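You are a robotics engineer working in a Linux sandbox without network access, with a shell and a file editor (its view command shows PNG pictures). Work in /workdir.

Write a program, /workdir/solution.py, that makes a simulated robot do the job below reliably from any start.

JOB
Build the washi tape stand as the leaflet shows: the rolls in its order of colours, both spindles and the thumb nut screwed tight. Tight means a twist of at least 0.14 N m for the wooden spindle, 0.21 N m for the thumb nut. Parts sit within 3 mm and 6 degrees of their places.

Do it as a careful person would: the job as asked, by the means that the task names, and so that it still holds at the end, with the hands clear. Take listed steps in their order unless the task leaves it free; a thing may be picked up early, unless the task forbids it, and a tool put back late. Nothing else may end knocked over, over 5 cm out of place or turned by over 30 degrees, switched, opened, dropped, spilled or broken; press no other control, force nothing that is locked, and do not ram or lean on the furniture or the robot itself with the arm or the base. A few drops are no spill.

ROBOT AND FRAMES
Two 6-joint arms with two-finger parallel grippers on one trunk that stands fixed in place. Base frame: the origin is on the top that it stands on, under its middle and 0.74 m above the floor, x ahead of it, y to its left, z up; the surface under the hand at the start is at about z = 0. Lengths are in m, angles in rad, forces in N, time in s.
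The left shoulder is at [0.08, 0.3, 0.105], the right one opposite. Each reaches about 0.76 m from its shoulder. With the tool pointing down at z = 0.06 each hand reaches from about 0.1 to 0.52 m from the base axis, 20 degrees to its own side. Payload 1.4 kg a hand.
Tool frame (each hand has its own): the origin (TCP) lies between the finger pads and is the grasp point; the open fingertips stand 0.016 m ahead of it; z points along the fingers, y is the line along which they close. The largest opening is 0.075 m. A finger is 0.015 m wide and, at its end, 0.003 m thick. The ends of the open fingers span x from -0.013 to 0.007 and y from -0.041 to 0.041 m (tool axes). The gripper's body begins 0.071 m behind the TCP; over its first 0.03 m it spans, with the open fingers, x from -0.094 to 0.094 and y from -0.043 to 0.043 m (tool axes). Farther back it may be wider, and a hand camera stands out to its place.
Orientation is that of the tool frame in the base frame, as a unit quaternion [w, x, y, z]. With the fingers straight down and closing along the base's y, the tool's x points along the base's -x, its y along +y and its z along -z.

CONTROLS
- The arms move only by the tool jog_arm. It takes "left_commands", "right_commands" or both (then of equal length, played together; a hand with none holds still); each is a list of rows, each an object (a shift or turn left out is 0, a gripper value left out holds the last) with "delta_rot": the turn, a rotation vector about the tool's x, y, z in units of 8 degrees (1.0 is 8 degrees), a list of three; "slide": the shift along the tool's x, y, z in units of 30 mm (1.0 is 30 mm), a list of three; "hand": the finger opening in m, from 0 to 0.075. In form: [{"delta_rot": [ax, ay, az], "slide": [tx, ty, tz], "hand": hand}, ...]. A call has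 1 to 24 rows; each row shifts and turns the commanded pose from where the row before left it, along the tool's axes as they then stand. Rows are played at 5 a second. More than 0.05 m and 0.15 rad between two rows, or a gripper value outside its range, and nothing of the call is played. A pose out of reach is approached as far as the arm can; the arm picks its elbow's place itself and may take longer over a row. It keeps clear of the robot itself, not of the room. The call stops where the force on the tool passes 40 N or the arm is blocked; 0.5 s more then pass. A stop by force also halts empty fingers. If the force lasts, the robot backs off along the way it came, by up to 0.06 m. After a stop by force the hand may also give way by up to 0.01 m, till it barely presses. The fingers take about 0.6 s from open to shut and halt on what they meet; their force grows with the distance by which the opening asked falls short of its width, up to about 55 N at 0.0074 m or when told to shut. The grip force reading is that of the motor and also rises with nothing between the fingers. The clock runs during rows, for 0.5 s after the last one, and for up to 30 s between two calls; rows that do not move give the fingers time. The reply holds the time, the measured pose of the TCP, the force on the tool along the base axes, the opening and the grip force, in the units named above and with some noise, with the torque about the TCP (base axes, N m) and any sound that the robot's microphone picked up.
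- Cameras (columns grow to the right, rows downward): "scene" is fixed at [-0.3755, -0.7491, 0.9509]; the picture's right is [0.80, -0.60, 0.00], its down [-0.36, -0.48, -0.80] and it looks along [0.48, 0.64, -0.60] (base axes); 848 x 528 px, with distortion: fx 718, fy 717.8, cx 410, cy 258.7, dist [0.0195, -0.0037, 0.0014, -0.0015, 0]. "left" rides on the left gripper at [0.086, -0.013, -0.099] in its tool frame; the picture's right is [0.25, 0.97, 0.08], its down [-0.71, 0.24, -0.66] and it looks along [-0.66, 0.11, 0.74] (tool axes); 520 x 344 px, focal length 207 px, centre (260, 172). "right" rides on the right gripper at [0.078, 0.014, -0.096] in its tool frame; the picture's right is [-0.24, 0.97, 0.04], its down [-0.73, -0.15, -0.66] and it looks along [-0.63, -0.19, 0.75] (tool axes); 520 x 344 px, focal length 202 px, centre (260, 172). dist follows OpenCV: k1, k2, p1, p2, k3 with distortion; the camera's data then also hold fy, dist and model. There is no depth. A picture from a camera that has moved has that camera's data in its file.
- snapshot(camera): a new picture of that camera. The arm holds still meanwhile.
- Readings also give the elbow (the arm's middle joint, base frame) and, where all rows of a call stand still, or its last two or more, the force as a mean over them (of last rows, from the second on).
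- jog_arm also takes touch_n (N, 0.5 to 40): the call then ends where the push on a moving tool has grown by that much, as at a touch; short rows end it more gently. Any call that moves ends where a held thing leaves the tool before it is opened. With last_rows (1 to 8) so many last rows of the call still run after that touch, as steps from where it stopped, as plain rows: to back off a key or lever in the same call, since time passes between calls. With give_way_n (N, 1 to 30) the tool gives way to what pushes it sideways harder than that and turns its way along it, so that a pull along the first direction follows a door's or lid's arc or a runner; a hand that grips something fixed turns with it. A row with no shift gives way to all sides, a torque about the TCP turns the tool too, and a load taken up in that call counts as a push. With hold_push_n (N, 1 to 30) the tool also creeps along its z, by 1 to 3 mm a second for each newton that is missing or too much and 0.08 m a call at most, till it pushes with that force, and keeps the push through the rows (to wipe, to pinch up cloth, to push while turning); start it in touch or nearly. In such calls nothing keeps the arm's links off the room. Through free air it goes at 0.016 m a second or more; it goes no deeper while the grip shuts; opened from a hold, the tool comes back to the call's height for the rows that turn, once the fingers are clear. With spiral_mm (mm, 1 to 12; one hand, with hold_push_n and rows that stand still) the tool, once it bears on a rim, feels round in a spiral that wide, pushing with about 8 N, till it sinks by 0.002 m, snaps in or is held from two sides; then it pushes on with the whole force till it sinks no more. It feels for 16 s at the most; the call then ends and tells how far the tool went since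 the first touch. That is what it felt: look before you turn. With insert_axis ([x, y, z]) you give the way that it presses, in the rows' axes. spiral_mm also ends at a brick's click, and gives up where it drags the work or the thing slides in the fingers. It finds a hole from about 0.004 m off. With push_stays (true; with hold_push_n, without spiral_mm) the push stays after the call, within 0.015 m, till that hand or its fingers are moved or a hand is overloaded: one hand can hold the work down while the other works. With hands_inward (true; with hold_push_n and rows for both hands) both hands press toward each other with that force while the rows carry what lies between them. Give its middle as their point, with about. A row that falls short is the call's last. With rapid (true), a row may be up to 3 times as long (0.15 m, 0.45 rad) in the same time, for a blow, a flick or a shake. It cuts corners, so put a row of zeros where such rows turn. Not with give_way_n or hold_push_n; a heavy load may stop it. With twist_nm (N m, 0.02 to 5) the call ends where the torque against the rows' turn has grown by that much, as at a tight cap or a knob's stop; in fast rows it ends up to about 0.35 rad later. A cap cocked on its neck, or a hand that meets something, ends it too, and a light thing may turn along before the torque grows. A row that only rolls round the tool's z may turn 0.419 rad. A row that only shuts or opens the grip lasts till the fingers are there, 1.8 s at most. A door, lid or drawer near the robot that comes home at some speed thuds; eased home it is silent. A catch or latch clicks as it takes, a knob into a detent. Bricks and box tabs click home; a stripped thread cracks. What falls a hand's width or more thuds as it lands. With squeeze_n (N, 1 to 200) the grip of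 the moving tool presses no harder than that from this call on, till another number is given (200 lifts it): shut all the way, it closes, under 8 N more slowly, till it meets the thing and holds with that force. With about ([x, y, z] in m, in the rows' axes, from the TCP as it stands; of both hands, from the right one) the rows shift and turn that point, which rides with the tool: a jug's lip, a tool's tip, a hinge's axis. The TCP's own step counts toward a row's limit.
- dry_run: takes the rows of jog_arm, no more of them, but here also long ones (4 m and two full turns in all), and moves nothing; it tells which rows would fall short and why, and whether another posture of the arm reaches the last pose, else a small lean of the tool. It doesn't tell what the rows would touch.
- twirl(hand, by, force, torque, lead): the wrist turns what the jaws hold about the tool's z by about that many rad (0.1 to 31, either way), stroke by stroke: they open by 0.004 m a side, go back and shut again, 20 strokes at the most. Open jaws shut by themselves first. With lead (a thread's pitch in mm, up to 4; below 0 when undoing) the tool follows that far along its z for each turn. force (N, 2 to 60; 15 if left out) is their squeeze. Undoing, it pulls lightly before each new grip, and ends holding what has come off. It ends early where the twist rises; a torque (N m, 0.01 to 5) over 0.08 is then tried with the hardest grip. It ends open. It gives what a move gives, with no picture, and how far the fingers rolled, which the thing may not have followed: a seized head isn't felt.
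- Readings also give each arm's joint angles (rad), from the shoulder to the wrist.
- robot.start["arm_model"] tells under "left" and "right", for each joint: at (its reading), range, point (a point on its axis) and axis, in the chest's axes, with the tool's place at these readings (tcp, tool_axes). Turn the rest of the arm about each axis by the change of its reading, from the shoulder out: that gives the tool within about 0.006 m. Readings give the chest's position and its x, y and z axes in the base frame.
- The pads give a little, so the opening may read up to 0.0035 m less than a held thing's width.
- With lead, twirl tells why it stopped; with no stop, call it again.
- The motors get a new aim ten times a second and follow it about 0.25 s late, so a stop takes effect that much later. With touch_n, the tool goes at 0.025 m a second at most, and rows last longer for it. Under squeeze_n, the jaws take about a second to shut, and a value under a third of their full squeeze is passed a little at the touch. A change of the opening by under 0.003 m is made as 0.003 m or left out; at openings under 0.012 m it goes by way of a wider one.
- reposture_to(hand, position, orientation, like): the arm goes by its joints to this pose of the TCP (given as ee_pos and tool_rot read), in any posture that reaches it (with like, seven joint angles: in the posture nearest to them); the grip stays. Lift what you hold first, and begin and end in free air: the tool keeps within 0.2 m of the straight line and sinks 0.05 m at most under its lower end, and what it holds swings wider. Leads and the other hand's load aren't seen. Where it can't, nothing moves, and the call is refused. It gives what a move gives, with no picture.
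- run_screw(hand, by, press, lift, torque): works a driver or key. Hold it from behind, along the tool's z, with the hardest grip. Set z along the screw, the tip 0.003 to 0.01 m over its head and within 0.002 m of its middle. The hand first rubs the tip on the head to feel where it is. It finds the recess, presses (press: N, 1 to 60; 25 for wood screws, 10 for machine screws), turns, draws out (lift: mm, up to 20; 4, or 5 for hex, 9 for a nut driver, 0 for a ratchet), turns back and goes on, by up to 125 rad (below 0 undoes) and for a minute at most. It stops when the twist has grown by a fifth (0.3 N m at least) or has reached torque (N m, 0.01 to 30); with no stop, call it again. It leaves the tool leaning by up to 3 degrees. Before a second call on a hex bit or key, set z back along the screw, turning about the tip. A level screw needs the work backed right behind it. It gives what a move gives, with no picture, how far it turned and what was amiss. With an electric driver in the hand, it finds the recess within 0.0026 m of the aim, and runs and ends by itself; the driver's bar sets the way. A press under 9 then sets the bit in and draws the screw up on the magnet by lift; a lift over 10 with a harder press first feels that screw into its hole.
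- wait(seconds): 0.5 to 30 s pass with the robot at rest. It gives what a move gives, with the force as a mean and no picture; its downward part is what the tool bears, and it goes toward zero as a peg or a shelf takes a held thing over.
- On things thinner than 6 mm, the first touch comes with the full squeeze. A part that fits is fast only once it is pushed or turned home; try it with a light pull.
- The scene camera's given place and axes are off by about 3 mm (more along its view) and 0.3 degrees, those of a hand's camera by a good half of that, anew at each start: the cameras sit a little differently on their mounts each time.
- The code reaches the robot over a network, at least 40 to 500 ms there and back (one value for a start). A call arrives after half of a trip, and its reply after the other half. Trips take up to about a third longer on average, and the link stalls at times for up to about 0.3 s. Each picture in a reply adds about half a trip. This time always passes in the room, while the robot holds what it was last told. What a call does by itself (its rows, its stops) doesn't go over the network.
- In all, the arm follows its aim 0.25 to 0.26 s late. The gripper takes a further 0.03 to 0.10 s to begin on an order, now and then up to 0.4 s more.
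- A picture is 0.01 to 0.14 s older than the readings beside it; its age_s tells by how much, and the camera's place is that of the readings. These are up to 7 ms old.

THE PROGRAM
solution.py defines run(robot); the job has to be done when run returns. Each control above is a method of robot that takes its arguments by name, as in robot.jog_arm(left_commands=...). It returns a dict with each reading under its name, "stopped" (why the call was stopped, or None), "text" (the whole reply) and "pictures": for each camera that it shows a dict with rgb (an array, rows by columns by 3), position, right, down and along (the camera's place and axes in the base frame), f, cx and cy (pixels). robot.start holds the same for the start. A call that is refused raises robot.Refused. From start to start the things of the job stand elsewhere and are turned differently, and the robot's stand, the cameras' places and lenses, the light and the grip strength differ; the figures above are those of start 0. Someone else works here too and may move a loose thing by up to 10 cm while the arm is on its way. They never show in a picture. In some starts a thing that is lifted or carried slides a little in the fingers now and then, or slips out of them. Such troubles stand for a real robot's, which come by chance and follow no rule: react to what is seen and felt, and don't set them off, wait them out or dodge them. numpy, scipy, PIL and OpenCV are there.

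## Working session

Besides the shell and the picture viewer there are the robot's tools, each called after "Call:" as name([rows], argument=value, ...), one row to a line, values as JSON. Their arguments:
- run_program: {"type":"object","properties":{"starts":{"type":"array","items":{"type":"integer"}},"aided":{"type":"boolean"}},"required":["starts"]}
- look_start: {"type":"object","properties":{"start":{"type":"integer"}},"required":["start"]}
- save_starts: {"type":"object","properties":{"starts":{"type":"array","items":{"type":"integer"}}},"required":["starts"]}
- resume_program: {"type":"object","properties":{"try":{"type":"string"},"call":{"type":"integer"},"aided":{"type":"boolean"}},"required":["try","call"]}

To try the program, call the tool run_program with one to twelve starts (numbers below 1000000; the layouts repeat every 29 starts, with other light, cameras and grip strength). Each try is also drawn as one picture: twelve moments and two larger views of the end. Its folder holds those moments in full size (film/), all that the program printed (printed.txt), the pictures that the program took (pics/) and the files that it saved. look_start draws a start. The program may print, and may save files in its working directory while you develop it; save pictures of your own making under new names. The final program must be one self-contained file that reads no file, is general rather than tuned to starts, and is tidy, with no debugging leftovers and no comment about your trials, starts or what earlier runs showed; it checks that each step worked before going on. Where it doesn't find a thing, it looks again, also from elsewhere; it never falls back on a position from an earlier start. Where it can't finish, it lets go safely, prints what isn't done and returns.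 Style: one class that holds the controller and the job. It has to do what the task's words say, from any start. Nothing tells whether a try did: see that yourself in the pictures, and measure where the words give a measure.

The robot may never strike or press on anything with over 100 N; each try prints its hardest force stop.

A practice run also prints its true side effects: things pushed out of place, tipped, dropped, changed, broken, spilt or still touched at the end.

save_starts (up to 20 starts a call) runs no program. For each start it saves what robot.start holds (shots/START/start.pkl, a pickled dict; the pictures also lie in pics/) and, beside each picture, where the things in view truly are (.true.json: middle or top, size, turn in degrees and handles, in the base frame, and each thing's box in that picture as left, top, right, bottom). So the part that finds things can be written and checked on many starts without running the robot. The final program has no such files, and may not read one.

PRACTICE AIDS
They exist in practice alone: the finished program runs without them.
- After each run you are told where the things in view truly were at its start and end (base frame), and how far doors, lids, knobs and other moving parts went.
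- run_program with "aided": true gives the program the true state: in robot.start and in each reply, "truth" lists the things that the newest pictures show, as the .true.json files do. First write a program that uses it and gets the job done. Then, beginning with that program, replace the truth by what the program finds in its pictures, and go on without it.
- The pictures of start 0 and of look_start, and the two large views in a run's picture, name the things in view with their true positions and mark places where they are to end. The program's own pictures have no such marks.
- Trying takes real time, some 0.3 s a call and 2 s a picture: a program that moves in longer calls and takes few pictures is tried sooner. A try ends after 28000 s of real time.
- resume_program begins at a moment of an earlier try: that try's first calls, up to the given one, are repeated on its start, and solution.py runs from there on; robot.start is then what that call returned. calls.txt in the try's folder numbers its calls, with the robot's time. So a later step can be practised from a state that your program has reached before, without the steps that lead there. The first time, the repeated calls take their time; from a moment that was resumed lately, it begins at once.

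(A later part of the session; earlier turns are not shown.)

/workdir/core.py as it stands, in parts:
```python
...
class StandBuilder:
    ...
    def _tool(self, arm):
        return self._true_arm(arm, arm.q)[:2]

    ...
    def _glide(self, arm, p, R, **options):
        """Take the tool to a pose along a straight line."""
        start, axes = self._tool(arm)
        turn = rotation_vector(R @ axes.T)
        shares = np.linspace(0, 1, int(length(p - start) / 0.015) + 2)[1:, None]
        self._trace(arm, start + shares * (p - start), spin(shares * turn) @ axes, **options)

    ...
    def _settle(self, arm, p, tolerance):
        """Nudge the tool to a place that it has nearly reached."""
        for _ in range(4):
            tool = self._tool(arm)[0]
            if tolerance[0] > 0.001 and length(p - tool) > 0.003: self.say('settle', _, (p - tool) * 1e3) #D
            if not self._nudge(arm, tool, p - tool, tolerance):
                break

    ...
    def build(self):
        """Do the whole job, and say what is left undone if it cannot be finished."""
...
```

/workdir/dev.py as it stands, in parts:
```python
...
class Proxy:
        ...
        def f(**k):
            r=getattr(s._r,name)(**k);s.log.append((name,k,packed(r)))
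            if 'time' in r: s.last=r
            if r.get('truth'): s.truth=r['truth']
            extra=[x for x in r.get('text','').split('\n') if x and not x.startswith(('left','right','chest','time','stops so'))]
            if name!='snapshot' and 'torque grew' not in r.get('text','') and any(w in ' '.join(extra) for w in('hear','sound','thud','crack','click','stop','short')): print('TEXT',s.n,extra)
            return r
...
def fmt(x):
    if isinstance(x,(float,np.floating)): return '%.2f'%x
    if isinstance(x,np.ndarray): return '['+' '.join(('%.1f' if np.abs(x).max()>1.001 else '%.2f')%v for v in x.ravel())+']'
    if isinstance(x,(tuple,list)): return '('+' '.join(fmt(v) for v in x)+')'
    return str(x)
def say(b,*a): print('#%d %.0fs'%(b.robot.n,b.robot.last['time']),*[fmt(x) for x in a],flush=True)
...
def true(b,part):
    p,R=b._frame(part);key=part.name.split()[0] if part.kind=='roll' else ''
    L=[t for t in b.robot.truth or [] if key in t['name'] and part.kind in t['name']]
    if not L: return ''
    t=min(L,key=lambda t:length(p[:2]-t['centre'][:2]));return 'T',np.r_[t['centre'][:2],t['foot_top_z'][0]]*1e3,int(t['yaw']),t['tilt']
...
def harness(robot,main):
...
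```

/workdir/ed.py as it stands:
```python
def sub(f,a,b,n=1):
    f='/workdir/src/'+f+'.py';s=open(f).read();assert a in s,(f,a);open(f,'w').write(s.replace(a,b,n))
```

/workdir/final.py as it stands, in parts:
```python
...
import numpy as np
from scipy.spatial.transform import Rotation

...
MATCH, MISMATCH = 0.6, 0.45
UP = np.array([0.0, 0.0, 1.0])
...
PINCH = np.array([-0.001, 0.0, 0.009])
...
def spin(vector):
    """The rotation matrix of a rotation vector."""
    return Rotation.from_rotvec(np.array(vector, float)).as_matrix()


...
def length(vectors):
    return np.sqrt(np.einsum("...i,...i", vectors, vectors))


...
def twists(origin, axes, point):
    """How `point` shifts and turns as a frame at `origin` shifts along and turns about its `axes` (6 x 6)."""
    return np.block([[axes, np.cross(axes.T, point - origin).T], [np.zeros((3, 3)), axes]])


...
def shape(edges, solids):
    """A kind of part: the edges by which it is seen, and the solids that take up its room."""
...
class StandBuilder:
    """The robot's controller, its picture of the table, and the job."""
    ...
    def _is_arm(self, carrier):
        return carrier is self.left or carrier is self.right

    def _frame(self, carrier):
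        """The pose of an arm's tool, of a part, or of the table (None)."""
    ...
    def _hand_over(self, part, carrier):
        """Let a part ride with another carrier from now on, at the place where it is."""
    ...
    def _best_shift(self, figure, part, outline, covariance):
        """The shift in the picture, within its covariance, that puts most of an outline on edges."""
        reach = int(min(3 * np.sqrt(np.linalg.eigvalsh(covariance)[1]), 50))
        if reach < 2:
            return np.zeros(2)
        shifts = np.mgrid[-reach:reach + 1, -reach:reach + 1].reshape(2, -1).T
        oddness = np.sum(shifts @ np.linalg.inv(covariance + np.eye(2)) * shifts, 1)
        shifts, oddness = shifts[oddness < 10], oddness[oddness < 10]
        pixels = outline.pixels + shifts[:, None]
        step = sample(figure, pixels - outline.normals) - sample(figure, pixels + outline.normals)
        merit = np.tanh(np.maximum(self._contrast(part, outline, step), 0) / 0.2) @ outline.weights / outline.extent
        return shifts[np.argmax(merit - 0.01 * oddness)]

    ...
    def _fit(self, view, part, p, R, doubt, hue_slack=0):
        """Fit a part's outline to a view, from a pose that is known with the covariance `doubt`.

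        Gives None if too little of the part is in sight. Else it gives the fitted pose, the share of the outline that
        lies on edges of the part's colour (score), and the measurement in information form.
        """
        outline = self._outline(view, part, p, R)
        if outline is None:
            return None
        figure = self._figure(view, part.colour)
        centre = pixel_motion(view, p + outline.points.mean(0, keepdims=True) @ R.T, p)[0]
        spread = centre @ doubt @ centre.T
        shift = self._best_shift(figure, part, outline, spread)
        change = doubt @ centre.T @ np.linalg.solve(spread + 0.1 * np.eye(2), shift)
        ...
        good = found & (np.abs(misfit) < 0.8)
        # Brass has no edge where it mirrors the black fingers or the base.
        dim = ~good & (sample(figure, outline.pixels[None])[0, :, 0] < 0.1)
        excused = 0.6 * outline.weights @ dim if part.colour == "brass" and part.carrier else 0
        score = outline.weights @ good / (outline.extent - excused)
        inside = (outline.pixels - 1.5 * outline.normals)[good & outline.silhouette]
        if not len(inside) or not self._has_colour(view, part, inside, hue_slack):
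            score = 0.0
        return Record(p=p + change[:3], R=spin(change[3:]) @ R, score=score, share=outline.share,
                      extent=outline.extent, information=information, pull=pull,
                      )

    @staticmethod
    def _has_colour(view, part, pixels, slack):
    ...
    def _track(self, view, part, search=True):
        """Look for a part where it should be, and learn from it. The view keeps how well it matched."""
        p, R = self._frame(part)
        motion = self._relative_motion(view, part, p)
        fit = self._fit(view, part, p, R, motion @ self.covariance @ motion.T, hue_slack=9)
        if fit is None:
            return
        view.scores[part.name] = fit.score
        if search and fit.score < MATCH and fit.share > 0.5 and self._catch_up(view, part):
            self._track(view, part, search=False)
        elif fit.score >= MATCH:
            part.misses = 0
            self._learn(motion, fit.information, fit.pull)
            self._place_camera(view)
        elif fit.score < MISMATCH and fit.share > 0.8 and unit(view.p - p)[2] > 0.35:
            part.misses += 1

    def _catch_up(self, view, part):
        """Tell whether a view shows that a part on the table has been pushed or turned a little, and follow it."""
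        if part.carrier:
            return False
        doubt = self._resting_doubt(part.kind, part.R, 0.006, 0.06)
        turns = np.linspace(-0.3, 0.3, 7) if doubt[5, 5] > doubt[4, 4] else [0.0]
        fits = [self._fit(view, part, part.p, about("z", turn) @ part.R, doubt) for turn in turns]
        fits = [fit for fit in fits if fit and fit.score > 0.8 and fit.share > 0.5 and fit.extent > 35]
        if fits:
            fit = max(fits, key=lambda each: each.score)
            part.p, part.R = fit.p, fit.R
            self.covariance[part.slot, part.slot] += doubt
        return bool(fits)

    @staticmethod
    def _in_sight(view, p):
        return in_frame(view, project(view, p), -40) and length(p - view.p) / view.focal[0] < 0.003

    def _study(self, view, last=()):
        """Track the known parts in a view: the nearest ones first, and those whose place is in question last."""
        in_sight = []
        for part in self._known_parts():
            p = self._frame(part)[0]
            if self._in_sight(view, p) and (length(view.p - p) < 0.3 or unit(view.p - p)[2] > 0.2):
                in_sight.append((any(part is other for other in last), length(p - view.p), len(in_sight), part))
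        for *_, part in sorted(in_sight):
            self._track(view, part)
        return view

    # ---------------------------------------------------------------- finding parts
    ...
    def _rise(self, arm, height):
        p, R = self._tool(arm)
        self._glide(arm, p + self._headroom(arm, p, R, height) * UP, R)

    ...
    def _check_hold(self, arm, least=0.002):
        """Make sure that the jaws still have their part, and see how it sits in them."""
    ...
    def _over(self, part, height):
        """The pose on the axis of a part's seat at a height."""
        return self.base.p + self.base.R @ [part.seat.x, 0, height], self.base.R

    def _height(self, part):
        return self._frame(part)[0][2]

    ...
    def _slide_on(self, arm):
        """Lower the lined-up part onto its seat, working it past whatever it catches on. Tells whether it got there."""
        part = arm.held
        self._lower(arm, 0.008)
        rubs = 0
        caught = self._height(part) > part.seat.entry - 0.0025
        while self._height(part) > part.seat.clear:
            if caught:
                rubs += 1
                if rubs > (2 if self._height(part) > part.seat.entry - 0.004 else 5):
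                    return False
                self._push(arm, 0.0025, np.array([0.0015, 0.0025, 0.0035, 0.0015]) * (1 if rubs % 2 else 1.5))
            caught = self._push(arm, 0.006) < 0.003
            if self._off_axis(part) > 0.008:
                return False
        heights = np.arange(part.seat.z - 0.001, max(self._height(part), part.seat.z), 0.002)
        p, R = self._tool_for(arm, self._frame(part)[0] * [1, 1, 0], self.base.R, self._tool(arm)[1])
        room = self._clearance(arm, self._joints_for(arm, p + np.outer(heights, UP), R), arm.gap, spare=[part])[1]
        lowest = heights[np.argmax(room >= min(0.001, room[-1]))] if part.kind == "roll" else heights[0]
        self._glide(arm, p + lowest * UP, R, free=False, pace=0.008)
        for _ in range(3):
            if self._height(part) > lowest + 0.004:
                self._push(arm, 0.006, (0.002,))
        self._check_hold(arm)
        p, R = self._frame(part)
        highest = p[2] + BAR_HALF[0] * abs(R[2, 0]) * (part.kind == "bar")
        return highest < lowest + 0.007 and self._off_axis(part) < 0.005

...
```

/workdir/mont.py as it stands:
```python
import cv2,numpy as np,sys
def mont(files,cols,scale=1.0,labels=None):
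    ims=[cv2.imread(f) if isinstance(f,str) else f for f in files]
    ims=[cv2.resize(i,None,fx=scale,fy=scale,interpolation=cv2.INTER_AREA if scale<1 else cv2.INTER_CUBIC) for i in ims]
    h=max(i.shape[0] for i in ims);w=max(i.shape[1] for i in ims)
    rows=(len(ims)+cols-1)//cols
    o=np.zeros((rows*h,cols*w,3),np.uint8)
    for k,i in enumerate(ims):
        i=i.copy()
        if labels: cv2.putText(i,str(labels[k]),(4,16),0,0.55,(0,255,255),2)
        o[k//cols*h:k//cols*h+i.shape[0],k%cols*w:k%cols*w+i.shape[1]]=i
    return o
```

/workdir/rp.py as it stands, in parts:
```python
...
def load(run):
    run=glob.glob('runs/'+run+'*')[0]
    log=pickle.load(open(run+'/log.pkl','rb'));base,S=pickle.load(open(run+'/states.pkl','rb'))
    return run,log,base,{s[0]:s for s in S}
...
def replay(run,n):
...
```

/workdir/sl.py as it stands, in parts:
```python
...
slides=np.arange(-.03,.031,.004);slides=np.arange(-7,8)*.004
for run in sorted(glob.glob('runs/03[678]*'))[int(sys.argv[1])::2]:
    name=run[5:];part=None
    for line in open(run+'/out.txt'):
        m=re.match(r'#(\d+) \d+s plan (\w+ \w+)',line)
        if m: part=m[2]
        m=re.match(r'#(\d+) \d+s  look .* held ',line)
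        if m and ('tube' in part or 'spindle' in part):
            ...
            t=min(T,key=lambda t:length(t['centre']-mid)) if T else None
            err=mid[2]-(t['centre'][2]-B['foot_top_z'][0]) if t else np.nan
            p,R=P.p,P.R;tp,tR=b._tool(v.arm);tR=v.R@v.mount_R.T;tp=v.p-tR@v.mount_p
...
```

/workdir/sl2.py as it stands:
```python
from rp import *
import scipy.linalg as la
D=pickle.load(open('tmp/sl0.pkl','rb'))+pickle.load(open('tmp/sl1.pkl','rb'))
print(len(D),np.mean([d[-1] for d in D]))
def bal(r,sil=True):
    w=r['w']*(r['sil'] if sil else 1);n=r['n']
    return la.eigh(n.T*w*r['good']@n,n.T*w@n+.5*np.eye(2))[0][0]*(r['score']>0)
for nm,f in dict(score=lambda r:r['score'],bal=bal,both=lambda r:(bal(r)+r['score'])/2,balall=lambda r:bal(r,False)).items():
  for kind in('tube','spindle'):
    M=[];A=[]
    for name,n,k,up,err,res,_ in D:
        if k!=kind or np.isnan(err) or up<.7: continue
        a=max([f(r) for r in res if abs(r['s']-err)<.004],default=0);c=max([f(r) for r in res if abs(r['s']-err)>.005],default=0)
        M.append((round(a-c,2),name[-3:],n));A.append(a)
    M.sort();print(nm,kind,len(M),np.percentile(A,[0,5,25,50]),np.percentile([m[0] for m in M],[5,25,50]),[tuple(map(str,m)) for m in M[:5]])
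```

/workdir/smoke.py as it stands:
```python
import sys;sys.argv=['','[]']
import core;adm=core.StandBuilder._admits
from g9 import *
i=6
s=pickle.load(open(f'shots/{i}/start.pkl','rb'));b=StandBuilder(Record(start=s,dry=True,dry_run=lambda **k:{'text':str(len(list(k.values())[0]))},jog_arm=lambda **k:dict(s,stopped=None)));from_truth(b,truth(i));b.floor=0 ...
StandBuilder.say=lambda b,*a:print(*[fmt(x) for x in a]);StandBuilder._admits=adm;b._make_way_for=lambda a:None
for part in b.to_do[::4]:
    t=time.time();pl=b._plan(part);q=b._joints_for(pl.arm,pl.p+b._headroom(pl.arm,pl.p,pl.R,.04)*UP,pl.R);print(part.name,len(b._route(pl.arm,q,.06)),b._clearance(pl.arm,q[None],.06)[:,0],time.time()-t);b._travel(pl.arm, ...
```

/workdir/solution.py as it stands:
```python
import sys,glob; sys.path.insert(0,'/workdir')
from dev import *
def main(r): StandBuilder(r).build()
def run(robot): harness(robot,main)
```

```bash
cd /workdir && export OMP_NUM_THREADS=1 OPENBLAS_NUM_THREADS=1 && cat >> sl2.py <<'E'
last=None;cnt=0
for name,n,k,up,err,res,_ in D:
    if k=='tube' and up>.7:
        cnt=cnt+1 if name==last else 0;last=name
        if cnt not in(0,2): continue
        d={round(r['s0']/.004):r for r in res}
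        print(name[-3:],n,'%5.1f'%(err*1e3),*[''.join(('[%s]' if j==0 else '%s')%(str(min(int(f(d[j])*10),9)) if j in d else '.') for j in range(-7,8)) for f in (lambda r:r['score'],bal,lambda r:bal(r,False),lambda r:r['share'])])
E
python3 sl2.py | tail -n +10; python3 rp.py "038_start418:337:tube 037_start249:351:tube 036_start230:334:tube 038_start407:61:left 038_start411:53:left 038_start421:72:left"
```

```text
207 303   0.3 .446677[7]7775443 .333488[5]5585221 .444555[5]4463211 .333344[4]4445556
207 312  -0.2 .440454[7]7433322 .110010[3]2020000 .310221[3]2211000 .222233[3]3222222
230 319   0.5 .335677[8]8855443 .112365[7]7524221 .113344[5]5423110 .233444[4]4445556
230 333  -1.6 ..54554[5]5....36 ..22111[1]1....00 ..22211[1]1....00 ..22223[3]3....23
232 337   0.9 .435447[7]7375423 .313426[6]6074111 .324336[6]6252010 .333345[5]5555667
232 352   0.1 .......[.]....... .......[.]....... .......[.]....... .......[.].......
240 369   1.2 .334666[8]8774444 .333444[8]8454431 .333433[6]6333321 .333344[4]4445556
240 380   0.4 .2243.5[6]5...... .0010.0[0]0...... .0111.1[1]0...... .3332.3[3]3......
243 520   0.1 .255457[8]8777574 .021215[7]7557471 .142324[6]6445240 .233334[4]4444445
243 534  -1.6 3346765[6]....... 0000002[2]....... 1122212[2]....... 2222223[3].......
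247 362   0.8 0224599[9]9776644 0000099[9]9443301 0000099[9]9443301 2334444[4]4556677
247 372   1.0 .434478[8]8878877 .212267[7]1000004 .212267[7]1000004 .334455[4]3333335
250 325   2.8 3323499[9]9944454 2300188[9]9803333 2211288[9]9912222 8777776[6]6665444
250 334   1.6 3334489[9]9954... 1104388[8]8800... 2213289[8]8821... 8777665[5]5444...
407 321  -0.7 ....467[7]7555443 ....055[7]7244000 ....044[6]6233000 ....333[4]4444566
407 333  -0.9 .......[.]....... .......[.]....... .......[.]....... .......[.].......
409 281   0.6 4333467[7]7665444 1000056[7]6121210 2000146[6]6121100 2334445[5]5555667
409 296   1.0 .......[.]....... .......[.]....... .......[.]....... .......[.].......
412 317  -0.7 .334788[8]8776444 .001468[8]8353211 .001457[7]7342101 .223445[5]5555667
412 330  -0.6 .......[.]....... .......[.]....... .......[.]....... .......[.].......
418 320  -1.0 ...5777[8]8955533 ...0555[8]8936512 ...2444[6]6733311 ...3334[4]4445555
418 335  -1.4 ..4.445[5]5433444 ..1.000[1]1100000 ..2.011[1]1100000 ..2.233[3]3322223
225 460   2.5 ..54467[6]7454333 ..33066[5]7151111 ..33156[5]6230001 ..33344[4]4556667
225 475   0.6 .......[.]....... .......[.]....... .......[.]....... .......[.].......
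231 337   0.7 3435578[7]7765544 3300157[4]4445111 3323245[4]4333110 2234444[5]4555566
231 348  -0.2 .356667[8]8666666 .020006[7]6033505 .132215[6]6110101 .333334[4]4233333
304 328   1.0 .344656[7]7445433 .011425[6]6122112 .122425[6]7121111 .443555[5]4455566
304 342   1.4 .......[.]....... .......[.]....... .......[.]....... .......[.].......
315 266   0.8 4454556[8]8553555 2301214[8]8551233 2323324[7]7431112 5545354[4]4555777
315 276   0.4 .......[.]....... .......[.]....... .......[.]....... .......[.].......
241 347  -0.4 .131667[9]8544633 .110557[9]8241600 .110446[7]7231400 .222444[4]4455556
241 359  -0.8 .......[.]....... .......[.]....... .......[.]....... .......[.].......
245 357   0.7 1555777[9]9885553 0332644[9]9473111 0333534[8]8342000 2343445[5]5556666
245 366  -1.0 .033433[3]4433333 .000000[0]1311223 .011100[1]2100101 .233333[4]4333333
249 340   0.6 ....488[8]7844333 ....066[6]6800000 ....177[7]7600000 ....344[4]4455667
249 351   4.1 .....99[9]7765556 .....77[7]2210005 .....77[7]2320001 .....23[3]3443333
306 349   2.5 2227888[9]9999344 0114777[7]8888344 1116888[8]8889333 8888888[8]8777655
306 358   3.2 2233888[7]8778644 1100766[6]6556043 1122777[6]7667423 8888767[6]5544433
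408 318  23.4 ..23346[6]6566999 ..00001[2]2000999 ..10003[3]4222777 ..33344[4]5555777
408 334  24.1 .244665[5]4444999 .121222[2]1001998 .222333[2]2111877 .333444[4]3444555
411 291  -0.4 .344477[8]8573333 .022356[7]7462211 .222355[8]8351100 .333344[4]4556667
411 302   0.6 .......[.]....... .......[.]....... .......[.]....... .......[.].......
413 303   2.1 ...3556[7]5844333 ...1135[6]0824001 ...2234[6]2723000 ...2333[4]4444555
413 320   1.6 .......[.]....... .......[.]....... .......[.]....... .......[.].......
421 331   0.3 3445678[8]8886555 0233267[7]7563111 1333357[7]7452011 5555666[6]6666777
421 339   0.3 3344447[8]8877877 1112006[6]6311414 1112115[6]6111212 5555556[6]6444444
```

View /workdir/tmp/m1.jpg

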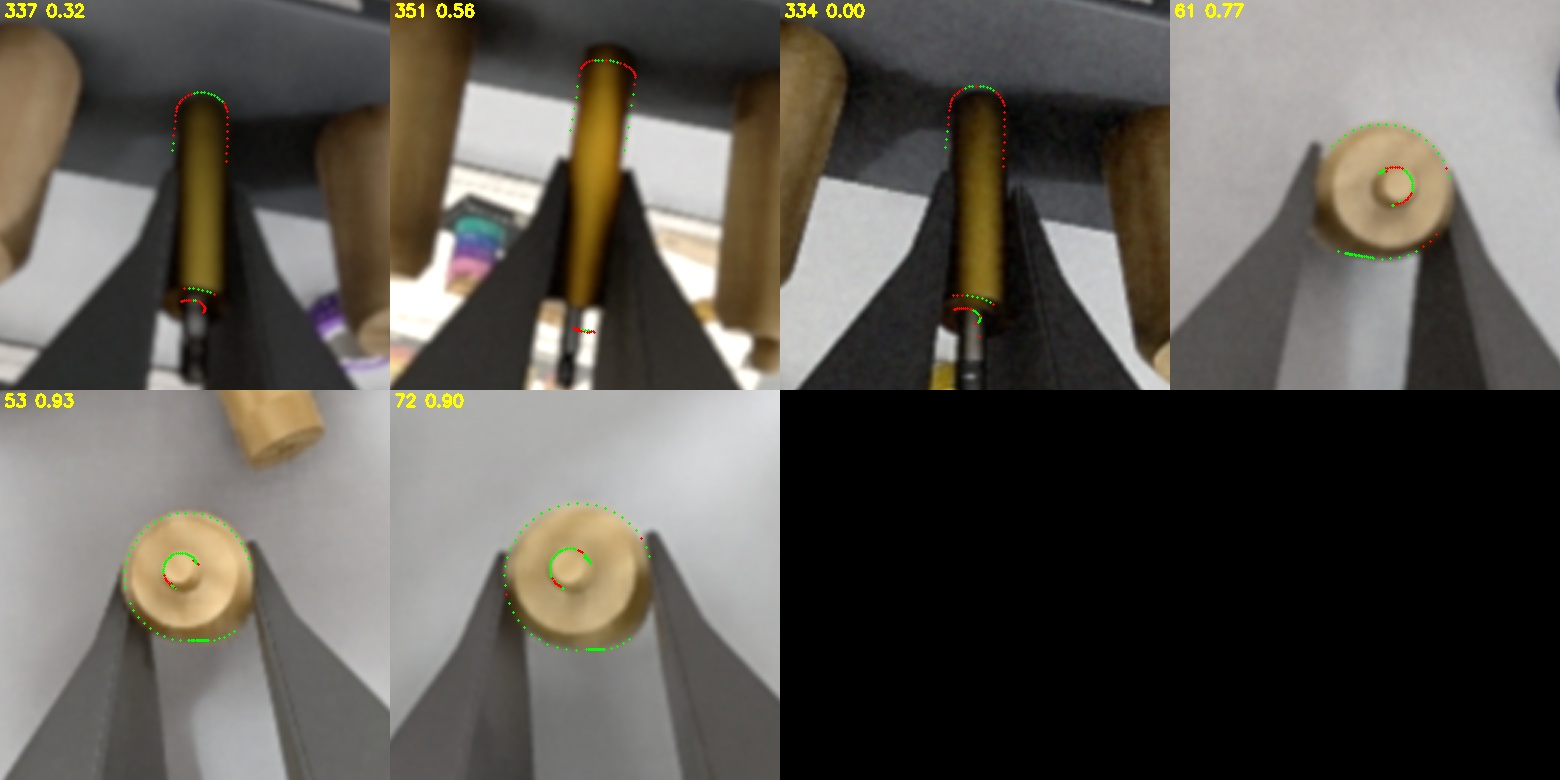

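```bash
cd /workdir && export OMP_NUM_THREADS=1 OPENBLAS_NUM_THREADS=1 && cat > e3.py <<'E'
from ed import sub
sub('a_head','from scipy.spatial.transform import Rotation','from scipy.linalg import eigvalsh\nfrom scipy.spatial.transform import Rotation')
sub('c_see','np.linalg.eigvalsh(covariance)','eigvalsh(covariance)')
sub('c_see','''        lies on edges of the part's colour (score), and the measurement in information form.
''','''        lies on edges of the part's colour (score), that share for the direction in which it is least (all_round), and
        the measurement in information form.
''')
sub('c_see','''        return Record(p=p + change[:3], R=spin(change[3:]) @ R, score=score, share=outline.share,
                      extent=outline.extent, information=information, pull=pull,
                      dbg=(outline, good), #D
                      )
''','''        facing = outline.normals.T * outline.weights
        all_round = eigvalsh(facing * good @ outline.normals, facing @ outline.normals + 0.5 * np.eye(2))[0]
        return Record(p=p + change[:3], R=spin(change[3:]) @ R, score=score, all_round=min(all_round, score),
                      dbg=(outline, good), #D
                      share=outline.share, extent=outline.extent, information=information, pull=pull)
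''')
sub('c_see','''        fit = self._fit(view, part, p, R, motion @ self.covariance @ motion.T, hue_slack=9)
''','''        doubt = motion @ self.covariance @ motion.T
        fit = self._fit(view, part, p, R, doubt, hue_slack=9)
''')
sub('c_see','''        if search and fit.score < MATCH and fit.share > 0.5 and self._catch_up(view, part):
''','''        if search and (self._follow_push(view, part, fit) or self._follow_slide(view, part, fit, doubt)):
''')
sub('c_see','''    def _catch_up(self, view, part):''','''    def _follow_push(self, view, part, unmoved):''')
sub('c_see','''        if part.carrier:
            return False
        doubt = self._resting''','''        if part.carrier or unmoved.score >= MATCH or unmoved.share <= 0.5:
            return False
        doubt = self._resting''')
sub('c_see','''        return bool(fits)
''','''        return bool(fits)

    def _follow_slide(self, view, part, unmoved, doubt):
        """Tell whether a view shows that a held part has slid a good way through the jaws, and follow it."""
        if not self._is_arm(part.carrier):
            return False
        p, R = self._frame(part)
        slides = np.arange(-part.shape.height / 4, part.shape.height / 2, 0.004)
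        fits = [self._fit(view, part, p - slide * UP, R, doubt, hue_slack=9) for slide in slides]
        fit = max(filter(None, fits), key=lambda each: each.all_round, default=unmoved)
        if fit.all_round < max(unmoved.all_round + 0.2, 0.55):
            return False
        self.say('SLID', part.name, (fit.p - p) * 1e3, unmoved.all_round, fit.all_round, self.true(part)) #D
        origin, axes = self._frame(part.carrier)
        part.p, part.R = (fit.p - origin) @ axes, axes.T @ fit.R
        return True
''')
sub('h_mount','''            return False
        p, R = self._over(part, entry + 0.004)
''','''            return False
        if self._height(part) < entry:
            self._rise(arm, entry + 0.01 - self._height(part))
            self._check_hold(arm)
        p, R = self._over(part, entry + 0.004)
''')
sub('h_mount','''        return highest < lowest + 0.007 and''','''        return highest < lowest + max(0.007, part.shape.height / 4) and''')
E
python3 e3.py && python3 build.py && awk 'length>120' final.py; cat > sl3.py <<'E'
from rp import *
import re
StandBuilder.say=lambda b,*a:print('   ',*[fmt(x) for x in a]);StandBuilder.true=lambda b,p:''
cnt=0
for run in sorted(glob.glob('runs/03[678]*'))[int(sys.argv[1])::2]:
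    name=run[5:];part=None
    for line in open(run+'/out.txt'):
        m=re.match(r'#(\d+) \d+s plan (\w+ \w+)',line)
        if m: part=m[2]
        m=re.match(r'#(\d+) \d+s  look .* held ',line)
        if m:
            n=int(m[1]);b,v,sc=replay(name,n);P=[p for p in b.parts if p.name==part][0]
            log=load(name)[1]
            T=[t for t in log[n][2].get('truth',[]) if P.kind in t['name']]
            B=[t for t in log[0][2]['truth'] if 'base' in t['name']][0]
            mid=P.p+P.R[:,2]*P.shape.height/2
            t=min(T,key=lambda t:length(t['centre']-mid-UP*B['foot_top_z'][0])) if T else None
            err=mid[2]-(t['centre'][2]-B['foot_top_z'][0]) if t else np.nan
            p,R=P.p,P.R;tR=v.R@v.mount_R.T;tp=v.p-tR@v.mount_p
            b._hand_over(P,v.arm)
            W=twists(tp+tR@PINCH,tR,p)*[.001,.0004,.001,.004,.05,.004];W=np.c_[W,np.r_[.002*UP,0,0,0]]
            f=b._fit(v,P,p,R,W@W.T,9);cnt+=1
            if f and b._follow_slide(v,P,f,W@W.T) or abs(err)>.005: print(name,n,part,'err %.1f'%(err*1e3),f and round(f.all_round,2))
print(cnt)
E
(python3 sl3.py 0 >tmp/a.txt & python3 sl3.py 1 >tmp/b.txt; wait); cat tmp/a.txt tmp/b.txt | cut -c1-100
```

```text
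unused own in _relative_motion
    SLID left spindle [-0.1 0.4 1.9] 0.53 0.85 
036_start207 42 left spindle err -0.4 0.53
036_start207 57 left spindle err -7.8 0.66
036_start207 545 thumb nut err 6.0 0.47
    SLID keeper bar [-0.7 0.7 1.6] 0.53 0.79 
036_start230 554 keeper bar err -0.6 0.53
    SLID keeper bar [-0.8 1.4 1.7] 0.53 0.76 
036_start230 556 keeper bar err -0.1 0.53
    SLID keeper bar [-0.03 0.21 0.35] 0.60 0.84 
036_start232 612 keeper bar err 1.2 0.6
037_start240 612 keeper bar err 6.2 0.13
037_start240 613 keeper bar err 6.2 0.3
037_start240 614 keeper bar err 6.2 0.35
    SLID keeper bar [0.04 -0.06 -0.28] 0.41 0.79 
037_start250 570 keeper bar err 3.7 0.41
    SLID keeper bar [0.06 -0.28 -0.02] 0.44 0.74 
037_start250 615 keeper bar err 2.8 0.44
    SLID left spindle [-0.5 -0.4 2.0] 0.58 0.79 
038_start407 78 left spindle err -1.2 0.58
    SLID right spindle [0.4 1.6 -1.7] 0.54 0.94 
038_start412 187 right spindle err 1.2 0.54
    SLID right spindle [0.23 -0.15 0.90] 0.46 0.78 
038_start418 209 right spindle err -3.1 0.46
446
    SLID keeper bar [0.13 0.03 -0.19] 0.42 0.67 
037_start245 589 keeper bar err 2.1 0.42
    SLID brass tube [-2.0 0.2 -25.5] 0.37 0.78 
038_start408 318 brass tube err 23.4 0.37
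    SLID brass tube [-2.0 0.5 -28.5] 0.40 0.77 
038_start408 320 brass tube err 25.3 0.4
    SLID brass tube [-1.5 -1.0 -25.7] 0.26 0.79 
038_start408 334 brass tube err 24.1 0.26
    SLID brass tube [-1.4 -0.9 -25.7] 0.38 0.77 
038_start408 335 brass tube err 24.1 0.38
    SLID brass tube [-1.4 -1.0 -25.7] 0.45 0.81 
038_start408 336 brass tube err 24.2 0.45
    SLID brass tube [2.6 -1.0 -16.4] 0.52 0.73 
038_start408 344 brass tube err 9.0 0.52
    SLID brass tube [2.3 -0.9 -16.1] 0.37 0.70 
038_start408 346 brass tube err 9.9 0.37
038_start408 363 brass tube err 7.0 0.57
038_start408 365 brass tube err 8.0 0.75
    SLID brass tube [-0.6 0.9 -15.2] 0.35 0.85 
038_start408 382 brass tube err 9.7 0.35
    SLID brass tube [1.6 -1.1 -12.8] 0.31 0.84 
038_start408 414 brass tube err 8.0 0.31
    SLID brass tube [1.4 -1.1 -11.1] 0.65 0.97 
038_start408 416 brass tube err 7.6 0.65
    SLID brass tube [-0.8 1.1 -15.1] 0.35 0.85 
038_start408 432 brass tube err 10.9 0.35
    SLID brass tube [-0.7 0.6 -12.0] 0.36 0.96 
038_start408 452 brass tube err 9.9 0.36
    SLID brass tube [0.0 0.2 -12.5] 0.27 0.97 
038_start408 454 brass tube err 10.2 0.27
    SLID brass tube [-1.6 1.3 -15.2] 0.23 0.85 
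038_start408 468 brass tube err 12.1 0.23
    SLID brass tube [1.5 -0.4 -14.0] 0.08 0.96 
038_start408 484 brass tube err 11.0 0.08
    SLID brass tube [1.8 -0.6 -12.1] 0.55 0.97 
038_start408 486 brass tube err 9.5 0.55
    SLID brass tube [-1.7 1.0 -14.7] 0.26 0.83 
038_start408 502 brass tube err 12.5 0.26
    SLID brass tube [0.8 -0.2 -11.4] 0.60 0.91 
038_start408 517 brass tube err 9.6 0.6
    SLID brass tube [1.2 -0.5 -11.4] 0.52 0.92 
038_start408 519 brass tube err 9.8 0.52
    SLID brass tube [-0.7 0.4 -12.6] 0.27 0.84 
038_start408 534 brass tube err 10.7 0.27
    SLID brass tube [3.4 -1.1 -8.4] 0.48 0.87 
038_start408 548 brass tube err 5.8 0.48
    SLID brass tube [5.0 -1.7 -6.0] 0.44 0.86 
038_start408 550 brass tube err 3.8 0.44
    SLID brass tube [-1.1 0.5 -9.4] 0.38 0.84 
038_start408 564 brass tube err 7.5 0.38
    SLID keeper bar [0.06 0.26 0.50] 0.61 0.86 
038_start408 827 keeper bar err 0.4 0.61
    SLID keeper bar [-0.02 0.19 0.26] 0.51 0.83 
038_start408 829 keeper bar err 2.2 0.51
    SLID brass tube [-0.95 -0.40 -0.80] 0.21 0.67 
038_start413 305 brass tube err 1.8 0.21
    SLID teal roll [-1.1 -0.9 -3.2] 0.40 0.63 
038_start421 389 teal roll err -0.8 0.4
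    SLID keeper bar [-0.04 -0.16 0.24] 0.53 0.74 
038_start421 558 keeper bar err 1.5 0.53
529
```

```bash
cd /workdir && export OMP_NUM_THREADS=1 OPENBLAS_NUM_THREADS=1 && python3 - <<'E'
from ed import sub
sub('c_see','''        if fit.all_round < max(unmoved.all_round + 0.2, 0.55):''','''        if fit.all_round < max(unmoved.all_round + 0.2, 0.55) or length(fit.p - unmoved.p) < 0.004:''')
E
python3 build.py && python3 smoke.py | tail -1; cat > slide1.py <<'E'
"""practice: the whole job, with parts gripped higher up than the program believes"""
import sys,glob; sys.path.insert(0,'/workdir')
from dev import *
done=set();state={}
pick,seize,centre=StandBuilder._pick,StandBuilder._seize,StandBuilder._centre_in_jaws
def _pick(b,arm,part,p,R):
    rng=np.random.default_rng(int(abs(part.p[0])*1e6));state['s']=0
    if part.R[2,2]>.9 and part.name not in done and (part.kind!='roll' or rng.random()<.3):
        done.add(part.name);state['s']=rng.uniform(.5,1)*dict(tube=.028,spindle=.014,roll=.008,bar=.005,nut=.007)[part.kind]
    try: pick(b,arm,part,p,R)
    finally: state['s']=0
def _seize(b,arm,part,squeeze=None):
    if state.get('s'):
        p,R=b._tool(arm);b._glide(arm,p+state['s']*UP,R);b._settle(arm,p+state['s']*UP,(.0007,.0005,.0007));state['d']=b._tool(arm)[0]-p
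    seize(b,arm,part,squeeze)
def _centre(b,part):
    if state.get('s'): part.p=part.p+state['d']@b._tool(part.carrier)[1];b.say('FAKE',part.name,state['d']*1e3)
    centre(b,part)
StandBuilder._pick,StandBuilder._seize,StandBuilder._centre_in_jaws=_pick,_seize,_centre
def main(r): StandBuilder(r).build()
def run(robot): harness(robot,main)
E
cp slide1.py solution.py
```

```text
unused own in _relative_motion
thumb nut 3 [0.04 0.03 0.03  inf] 0.3416886329650879
```

Call:
run_program(starts=[416,425,426,427,429,430,432], aided=true)

```text
start 416: the program ran to its end; ended at 1163 s after 804 calls; force stops 0; side effects: none; picture: runs/039_start416/film.png
truly, at the start (base frame, m): iron stand base middle [0.346, 0.083, 0.041], turned -84.0 degrees; brass tube middle [0.247, 0.137, 0.023], turned -122.0 degrees; red dotty washi roll middle [0.433, 0.12, -0.002], turned -76.0 degrees; orange dotty washi roll middle [0.371, -0.189, -0.002], turned 166.0 degrees; yellow dotty washi roll middle [0.344, 0.241, -0.002], turned 122.0 degrees; green dotty washi roll middle [0.459, -0.252, -0.002], turned 168.0 degrees; teal dotty washi roll middle [0.501, 0.301, -0.002], turned -4.0 degrees; blue dotty washi roll middle [0.477, 0.163, -0.002], turned 44.0 degrees; purple dotty washi roll middle [0.333, -0.045, -0.002], turned 115.0 degrees; pink dotty washi roll middle [0.205, 0.045, -0.002], turned -123.0 degrees; keeper bar middle [0.417, 0.221, -0.004], turned -89.0 degrees; wooden spindle middle [0.419, -0.134, 0.005], turned 124.0 degrees; wooden spindle middle [0.196, -0.104, 0.005], turned 169.0 degrees; thumb nut middle [0.057, -0.121, -0.002], turned 33.0 degrees; brass press cap middle [0.4, -0.304, -0.003], turned 56.0 degrees; brass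 press cap middle [0.39, -0.243, -0.003], turned 88.0 degrees
truly, at the end (base frame, m): iron stand base middle [0.345, 0.083, 0.041], turned -84.0 degrees; brass tube middle [0.345, 0.083, 0.041], turned -170.0 degrees; red dotty washi roll middle [0.34, 0.131, 0.016], turned -82.0 degrees; orange dotty washi roll middle [0.34, 0.13, 0.031], turned 168.0 degrees; yellow dotty washi roll middle [0.339, 0.13, 0.046], turned 61.0 degrees; green dotty washi roll middle [0.34, 0.13, 0.061], turned -160.0 degrees; teal dotty washi roll middle [0.35, 0.035, 0.016], turned -134.0 degrees; blue dotty washi roll middle [0.349, 0.035, 0.031], turned 115.0 degrees; purple dotty washi roll middle [0.349, 0.035, 0.046], turned 138.0 degrees; pink dotty washi roll middle [0.35, 0.034, 0.061], turned -107.0 degrees; keeper bar middle [0.344, 0.083, 0.078], turned 96.0 degrees; wooden spindle middle [0.35, 0.035, 0.045], turned 141.0 degrees; wooden spindle middle [0.34, 0.13, 0.045], turned -158.0 degrees; thumb nut middle [0.345, 0.083, 0.09], turned -131.0 degrees; pink disc charm middle [0.23, -0.441, -0.005], turned -77.0 degrees; yellow star charm middle [0.196, -0.34, -0.005], turned -32.0 degrees

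start 425: the program ran to its end; ended at 1011 s after 673 calls; force stops 0; side effects: none; picture: runs/039_start425/film.png
truly, at the start (base frame, m): iron stand base middle [0.306, 0.095, 0.048], turned -93.0 degrees; brass tube middle [0.154, 0.041, 0.029], turned -103.0 degrees; red dotty washi roll middle [0.349, -0.077, 0.004], turned 13.0 degrees; orange dotty washi roll middle [0.127, 0.228, 0.004], turned 66.0 degrees; yellow dotty washi roll middle [0.211, -0.153, 0.004], turned -103.0 degrees; green dotty washi roll middle [0.266, -0.084, 0.004], turned 180.0 degrees; teal dotty washi roll middle [0.204, 0.255, 0.004], turned 65.0 degrees; blue dotty washi roll middle [0.214, 0.178, 0.004], turned -10.0 degrees; purple dotty washi roll middle [0.206, 0.098, 0.004], turned -100.0 degrees; pink dotty washi roll middle [0.412, 0.179, 0.004], turned -21.0 degrees; keeper bar middle [0.334, 0.309, 0.002], turned -34.0 degrees; wooden spindle middle [0.445, -0.183, 0.011], turned 43.0 degrees; wooden spindle middle [0.398, 0.123, 0.011], turned 168.0 degrees; thumb nut middle [0.156, -0.059, 0.004], turned -114.0 degrees; brass press cap middle [0.367, -0.297, 0.003], turned 124.0 degrees; starry backing board middle [0.386, -0.433, 0.012], turned -92.0 degrees
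truly, at the end (base frame, m): iron stand base middle [0.306, 0.096, 0.048], turned -93.0 degrees; brass tube middle [0.306, 0.095, 0.047], turned -127.0 degrees; red dotty washi roll middle [0.309, 0.144, 0.022], turned -33.0 degrees; orange dotty washi roll middle [0.308, 0.143, 0.037], turned 130.0 degrees; yellow dotty washi roll middle [0.308, 0.144, 0.052], turned -105.0 degrees; green dotty washi roll middle [0.309, 0.144, 0.067], turned 162.0 degrees; teal dotty washi roll middle [0.303, 0.049, 0.022], turned -35.0 degrees; blue dotty washi roll middle [0.302, 0.047, 0.037], turned 25.0 degrees; purple dotty washi roll middle [0.303, 0.048, 0.052], turned -48.0 degrees; pink dotty washi roll middle [0.304, 0.048, 0.067], turned -52.0 degrees; keeper bar middle [0.307, 0.096, 0.084], turned -93.0 degrees; wooden spindle middle [0.309, 0.144, 0.052], turned 143.0 degrees; wooden spindle middle [0.303, 0.048, 0.052], turned -137.0 degrees; thumb nut middle [0.306, 0.096, 0.096], turned 15.0 degrees; plaque back middle [0.276, -0.43, 0.025], turned -92.0 degrees; thick spacer frame middle [0.2, -0.633, 0.016], turned -92.0 degrees

start 426: the program ran to its end; ended at 1243 s after 704 calls; force stops 0; side effects: none; picture: runs/039_start426/film.png
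truly, at the start (base frame, m): iron stand base middle [0.267, 0.048, 0.043], turned 173.0 degrees; brass tube middle [0.219, -0.024, 0.024], turned -109.0 degrees; red dotty washi roll middle [0.34, 0.34, -0.001], turned -167.0 degrees; orange dotty washi roll middle [0.414, 0.277, -0.001], turned 120.0 degrees; yellow dotty washi roll middle [0.244, -0.104, -0.001], turned 64.0 degrees; green dotty washi roll middle [0.433, 0.116, -0.001], turned -112.0 degrees; teal dotty washi roll middle [0.107, -0.042, -0.001], turned 113.0 degrees; blue dotty washi roll middle [0.407, 0.002, -0.001], turned -53.0 degrees; purple dotty washi roll middle [0.364, -0.131, -0.001], turned -117.0 degrees; pink dotty washi roll middle [0.333, -0.206, -0.001], turned 146.0 degrees; keeper bar middle [0.212, 0.287, -0.003], turned -41.0 degrees; wooden spindle middle [0.179, 0.193, 0.006], turned 164.0 degrees; wooden spindle middle [0.333, 0.16, 0.006], turned -94.0 degrees; thumb nut middle [0.371, -0.058, -0.001], turned -102.0 degrees; brass press cap middle [0.397, -0.324, -0.002], turned 144.0 degrees; brass press cap middle [0.408, -0.256, -0.002], turned 90.0 degrees
truly, at the end (base frame, m): iron stand base middle [0.267, 0.045, 0.043], turned 175.0 degrees; brass tube middle [0.268, 0.045, 0.042], turned -53.0 degrees; red dotty washi roll middle [0.315, 0.041, 0.017], turned -154.0 degrees; orange dotty washi roll middle [0.315, 0.041, 0.032], turned 134.0 degrees; yellow dotty washi roll middle [0.315, 0.041, 0.047], turned 88.0 degrees; green dotty washi roll middle [0.315, 0.041, 0.062], turned -63.0 degrees; teal dotty washi roll middle [0.22, 0.049, 0.017], turned 69.0 degrees; blue dotty washi roll middle [0.22, 0.048, 0.032], turned 28.0 degrees; purple dotty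 washi roll middle [0.219, 0.048, 0.047], turned -48.0 degrees; pink dotty washi roll middle [0.219, 0.049, 0.062], turned 102.0 degrees; keeper bar middle [0.268, 0.045, 0.079], turned 176.0 degrees; wooden spindle middle [0.315, 0.041, 0.047], turned -159.0 degrees; wooden spindle middle [0.22, 0.049, 0.047], turned 105.0 degrees; thumb nut middle [0.267, 0.045, 0.091], turned 1.0 degrees; plaque back middle [0.289, -0.455, 0.02], turned -91.0 degrees; pink disc charm middle [0.154, -0.337, -0.004], turned -41.0 degrees

start 427: the program ran to its end; ended at 1344 s after 882 calls; force stops 0; side effects: none; picture: runs/039_start427/film.png
truly, at the start (base frame, m): iron stand base middle [0.22, 0.041, 0.041], turned 2.0 degrees; brass tube middle [0.339, -0.041, 0.022], turned -123.0 degrees; red dotty washi roll middle [0.183, 0.251, -0.002], turned -29.0 degrees; orange dotty washi roll middle [0.258, 0.34, -0.002], turned 86.0 degrees; yellow dotty washi roll middle [0.133, 0.198, -0.002], turned 64.0 degrees; green dotty washi roll middle [0.235, 0.215, -0.002], turned 58.0 degrees; teal dotty washi roll middle [0.478, -0.015, -0.002], turned -2.0 degrees; blue dotty washi roll middle [0.407, -0.01, -0.002], turned 97.0 degrees; purple dotty washi roll middle [0.476, -0.288, -0.002], turned -173.0 degrees; pink dotty washi roll middle [0.315, -0.203, -0.002], turned -139.0 degrees; keeper bar middle [0.345, 0.231, -0.005], turned -40.0 degrees; wooden spindle middle [0.411, -0.089, 0.004], turned -163.0 degrees; wooden spindle middle [0.413, 0.079, 0.004], turned -17.0 degrees; thumb nut middle [0.404, -0.137, -0.003], turned 80.0 degrees; brass press cap middle [0.398, -0.246, -0.003], turned 79.0 degrees; brass press cap middle [0.392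, -0.379, -0.003], turned 125.0 degrees
truly, at the end (base frame, m): iron stand base middle [0.219, 0.045, 0.041], turned -2.0 degrees; red dotty washi roll middle [0.171, 0.048, 0.016], turned 174.0 degrees; orange dotty washi roll middle [0.17, 0.048, 0.031], turned -60.0 degrees; yellow dotty washi roll middle [0.171, 0.047, 0.046], turned 48.0 degrees; green dotty washi roll middle [0.171, 0.048, 0.061], turned 57.0 degrees; teal dotty washi roll middle [0.266, 0.044, 0.016], turned -17.0 degrees; blue dotty washi roll middle [0.266, 0.044, 0.031], turned 173.0 degrees; purple dotty washi roll middle [0.267, 0.043, 0.046], turned -173.0 degrees; pink dotty washi roll middle [0.267, 0.044, 0.061], turned -108.0 degrees; keeper bar middle [0.218, 0.046, 0.078], turned -2.0 degrees; wooden spindle middle [0.267, 0.044, 0.045], turned 44.0 degrees; wooden spindle middle [0.171, 0.047, 0.045], turned 0.0 degrees; thumb nut middle [0.219, 0.045, 0.09], turned -153.0 degrees; pink disc charm middle [0.253, -0.465, -0.005], turned -143.0 degrees; yellow star charm middle [0.188, -0.36, -0.005], turned -46.0 degrees; plaque back middle [0.329, -0.49, 0.018], turned -90.0 degrees

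start 429: the program ran to its end; ended at 1100 s after 689 calls; force stops 0; side effects: none; picture: runs/039_start429/film.png
truly, at the start (base frame, m): iron stand base middle [0.294, 0.046, 0.043], turned 171.0 degrees; brass tube middle [0.191, 0.1, 0.024], turned -113.0 degrees; red dotty washi roll middle [0.429, 0.145, -0.001], turned -14.0 degrees; orange dotty washi roll middle [0.306, -0.051, -0.001], turned -116.0 degrees; yellow dotty washi roll middle [0.418, -0.163, -0.001], turned 139.0 degrees; green dotty washi roll middle [0.227, 0.181, -0.001], turned 8.0 degrees; teal dotty washi roll middle [0.356, 0.159, -0.001], turned -35.0 degrees; blue dotty washi roll middle [0.217, -0.038, -0.001], turned 70.0 degrees; purple dotty washi roll middle [0.091, 0.144, -0.001], turned 172.0 degrees; pink dotty washi roll middle [0.053, -0.139, -0.001], turned -101.0 degrees; keeper bar middle [0.41, 0.27, -0.003], turned -35.0 degrees; wooden spindle middle [0.324, 0.246, 0.006], turned 58.0 degrees; wooden spindle middle [0.224, -0.101, 0.006], turned 177.0 degrees; thumb nut middle [0.325, -0.101, -0.001], turned 103.0 degrees; brass press cap middle [0.348, -0.262, -0.002], turned 90.0 degrees; brass press cap middle [0.283, -0.302, -0.002], turned 65.0 degrees
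truly, at the end (base frame, m): iron stand base middle [0.296, 0.049, 0.043], turned 167.0 degrees; brass tube middle [0.295, 0.048, 0.042], turned -121.0 degrees; red dotty washi roll middle [0.342, 0.037, 0.017], turned 56.0 degrees; orange dotty washi roll middle [0.343, 0.037, 0.032], turned -111.0 degrees; yellow dotty washi roll middle [0.343, 0.037, 0.047], turned 169.0 degrees; green dotty washi roll middle [0.343, 0.037, 0.062], turned 38.0 degrees; teal dotty washi roll middle [0.249, 0.059, 0.017], turned 34.0 degrees; blue dotty washi roll middle [0.249, 0.059, 0.032], turned 108.0 degrees; purple dotty washi roll middle [0.248, 0.06, 0.047], turned 180.0 degrees; pink dotty washi roll middle [0.248, 0.06, 0.062], turned -13.0 degrees; keeper bar middle [0.296, 0.048, 0.079], turned -13.0 degrees; wooden spindle middle [0.249, 0.06, 0.047], turned 41.0 degrees; wooden spindle middle [0.342, 0.038, 0.047], turned 120.0 degrees; thumb nut middle [0.296, 0.049, 0.091], turned -140.0 degrees; pink disc charm middle [0.178, -0.401, -0.004], turned -43.0 degrees; plaque back middle [0.265, -0.45, 0.02], turned -92.0 degrees

start 430: the program ran to its end; ended at 1002 s after 662 calls; force stops 0; side effects: none; picture: runs/039_start430/film.png
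truly, at the start (base frame, m): iron stand base middle [0.314, 0.346, 0.046], turned -68.0 degrees; brass tube middle [0.229, 0.274, 0.027], turned -112.0 degrees; red dotty washi roll middle [0.283, 0.605, 0.003], turned 143.0 degrees; orange dotty washi roll middle [0.196, 0.449, 0.003], turned 178.0 degrees; yellow dotty washi roll middle [0.248, 0.128, 0.003], turned 169.0 degrees; green dotty washi roll middle [0.452, 0.119, 0.003], turned -118.0 degrees; teal dotty washi roll middle [0.034, 0.485, 0.003], turned 8.0 degrees; blue dotty washi roll middle [0.349, 0.223, 0.003], turned -65.0 degrees; purple dotty washi roll middle [0.349, 0.478, 0.003], turned 170.0 degrees; pink dotty washi roll middle [0.431, 0.557, 0.003], turned -69.0 degrees; keeper bar middle [0.076, 0.592, 0.0], turned -179.0 degrees; wooden spindle middle [0.337, 0.586, 0.009], turned 81.0 degrees; wooden spindle middle [0.456, 0.267, 0.009], turned -135.0 degrees; thumb nut middle [0.126, 0.245, 0.002], turned -80.0 degrees; clear pane middle [0.366, -0.351, 0.011], turned -85.0 degrees; teal front frame middle [0.456, -0.344, 0.011], turned -85.0 degrees
truly, at the end (base frame, m): iron stand base middle [0.313, 0.346, 0.046], turned -67.0 degrees; brass tube middle [0.313, 0.347, 0.045], turned -120.0 degrees; red dotty washi roll middle [0.295, 0.391, 0.021], turned 148.0 degrees; orange dotty washi roll middle [0.295, 0.39, 0.036], turned 167.0 degrees; yellow dotty washi roll middle [0.295, 0.391, 0.051], turned -124.0 degrees; green dotty washi roll middle [0.294, 0.391, 0.066], turned -46.0 degrees; teal dotty washi roll middle [0.333, 0.303, 0.021], turned -80.0 degrees; blue dotty washi roll middle [0.332, 0.303, 0.036], turned -24.0 degrees; purple dotty washi roll middle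 [0.332, 0.303, 0.051], turned 56.0 degrees; pink dotty washi roll middle [0.332, 0.301, 0.066], turned -114.0 degrees; keeper bar middle [0.312, 0.347, 0.083], turned -67.0 degrees; wooden spindle middle [0.333, 0.302, 0.05], turned 81.0 degrees; wooden spindle middle [0.294, 0.39, 0.05], turned -96.0 degrees; thumb nut middle [0.313, 0.346, 0.095], turned 120.0 degrees; thick spacer frame middle [0.277, -0.359, 0.014], turned -85.0 degrees; clear pane middle [0.366, -0.351, 0.011], turned -85.0 degrees

start 432: the program ran to its end; ended at 1031 s after 609 calls; force stops 0; side effects: none; picture: runs/039_start432/film.png
truly, at the start (base frame, m): iron stand base middle [0.307, 0.067, 0.043], turned -87.0 degrees; brass tube middle [0.164, 0.048, 0.024], turned -128.0 degrees; red dotty washi roll middle [0.316, -0.064, -0.001], turned 13.0 degrees; orange dotty washi roll middle [0.223, 0.081, -0.001], turned 128.0 degrees; yellow dotty washi roll middle [0.385, 0.016, -0.001], turned -57.0 degrees; green dotty washi roll middle [0.267, -0.107, -0.001], turned 4.0 degrees; teal dotty washi roll middle [0.132, 0.08, -0.001], turned -131.0 degrees; blue dotty washi roll middle [0.363, 0.201, -0.001], turned -168.0 degrees; purple dotty washi roll middle [0.172, 0.312, -0.001], turned -84.0 degrees; pink dotty washi roll middle [0.384, 0.111, -0.001], turned 155.0 degrees; keeper bar middle [0.432, 0.284, -0.003], turned -65.0 degrees; wooden spindle middle [0.453, 0.147, 0.006], turned 94.0 degrees; wooden spindle middle [0.417, -0.143, 0.006], turned -165.0 degrees; thumb nut middle [0.144, -0.012, -0.001], turned -176.0 degrees; brass press cap middle [0.363, -0.286, -0.002], turned 91.0 degrees; brass press cap middle [0.328, -0.308,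 -0.002], turned 49.0 degrees
truly, at the end (base frame, m): iron stand base middle [0.306, 0.068, 0.043], turned -88.0 degrees; brass tube middle [0.306, 0.069, 0.042], turned -152.0 degrees; red dotty washi roll middle [0.305, 0.116, 0.017], turned -171.0 degrees; orange dotty washi roll middle [0.304, 0.116, 0.032], turned -179.0 degrees; yellow dotty washi roll middle [0.305, 0.117, 0.047], turned -144.0 degrees; green dotty washi roll middle [0.305, 0.117, 0.062], turned -12.0 degrees; teal dotty washi roll middle [0.308, 0.02, 0.017], turned -123.0 degrees; blue dotty washi roll middle [0.309, 0.02, 0.032], turned 137.0 degrees; purple dotty washi roll middle [0.308, 0.021, 0.047], turned 69.0 degrees; pink dotty washi roll middle [0.308, 0.019, 0.062], turned 113.0 degrees; keeper bar middle [0.306, 0.067, 0.079], turned 92.0 degrees; wooden spindle middle [0.305, 0.116, 0.047], turned -178.0 degrees; wooden spindle middle [0.308, 0.02, 0.047], turned 26.0 degrees; thumb nut middle [0.306, 0.068, 0.091], turned -49.0 degrees; pink disc charm middle [0.244, -0.446, -0.004], turned -95.0 degrees; yellow star charm middle [0.187, -0.323, -0.004], turned -66.0 degrees
```

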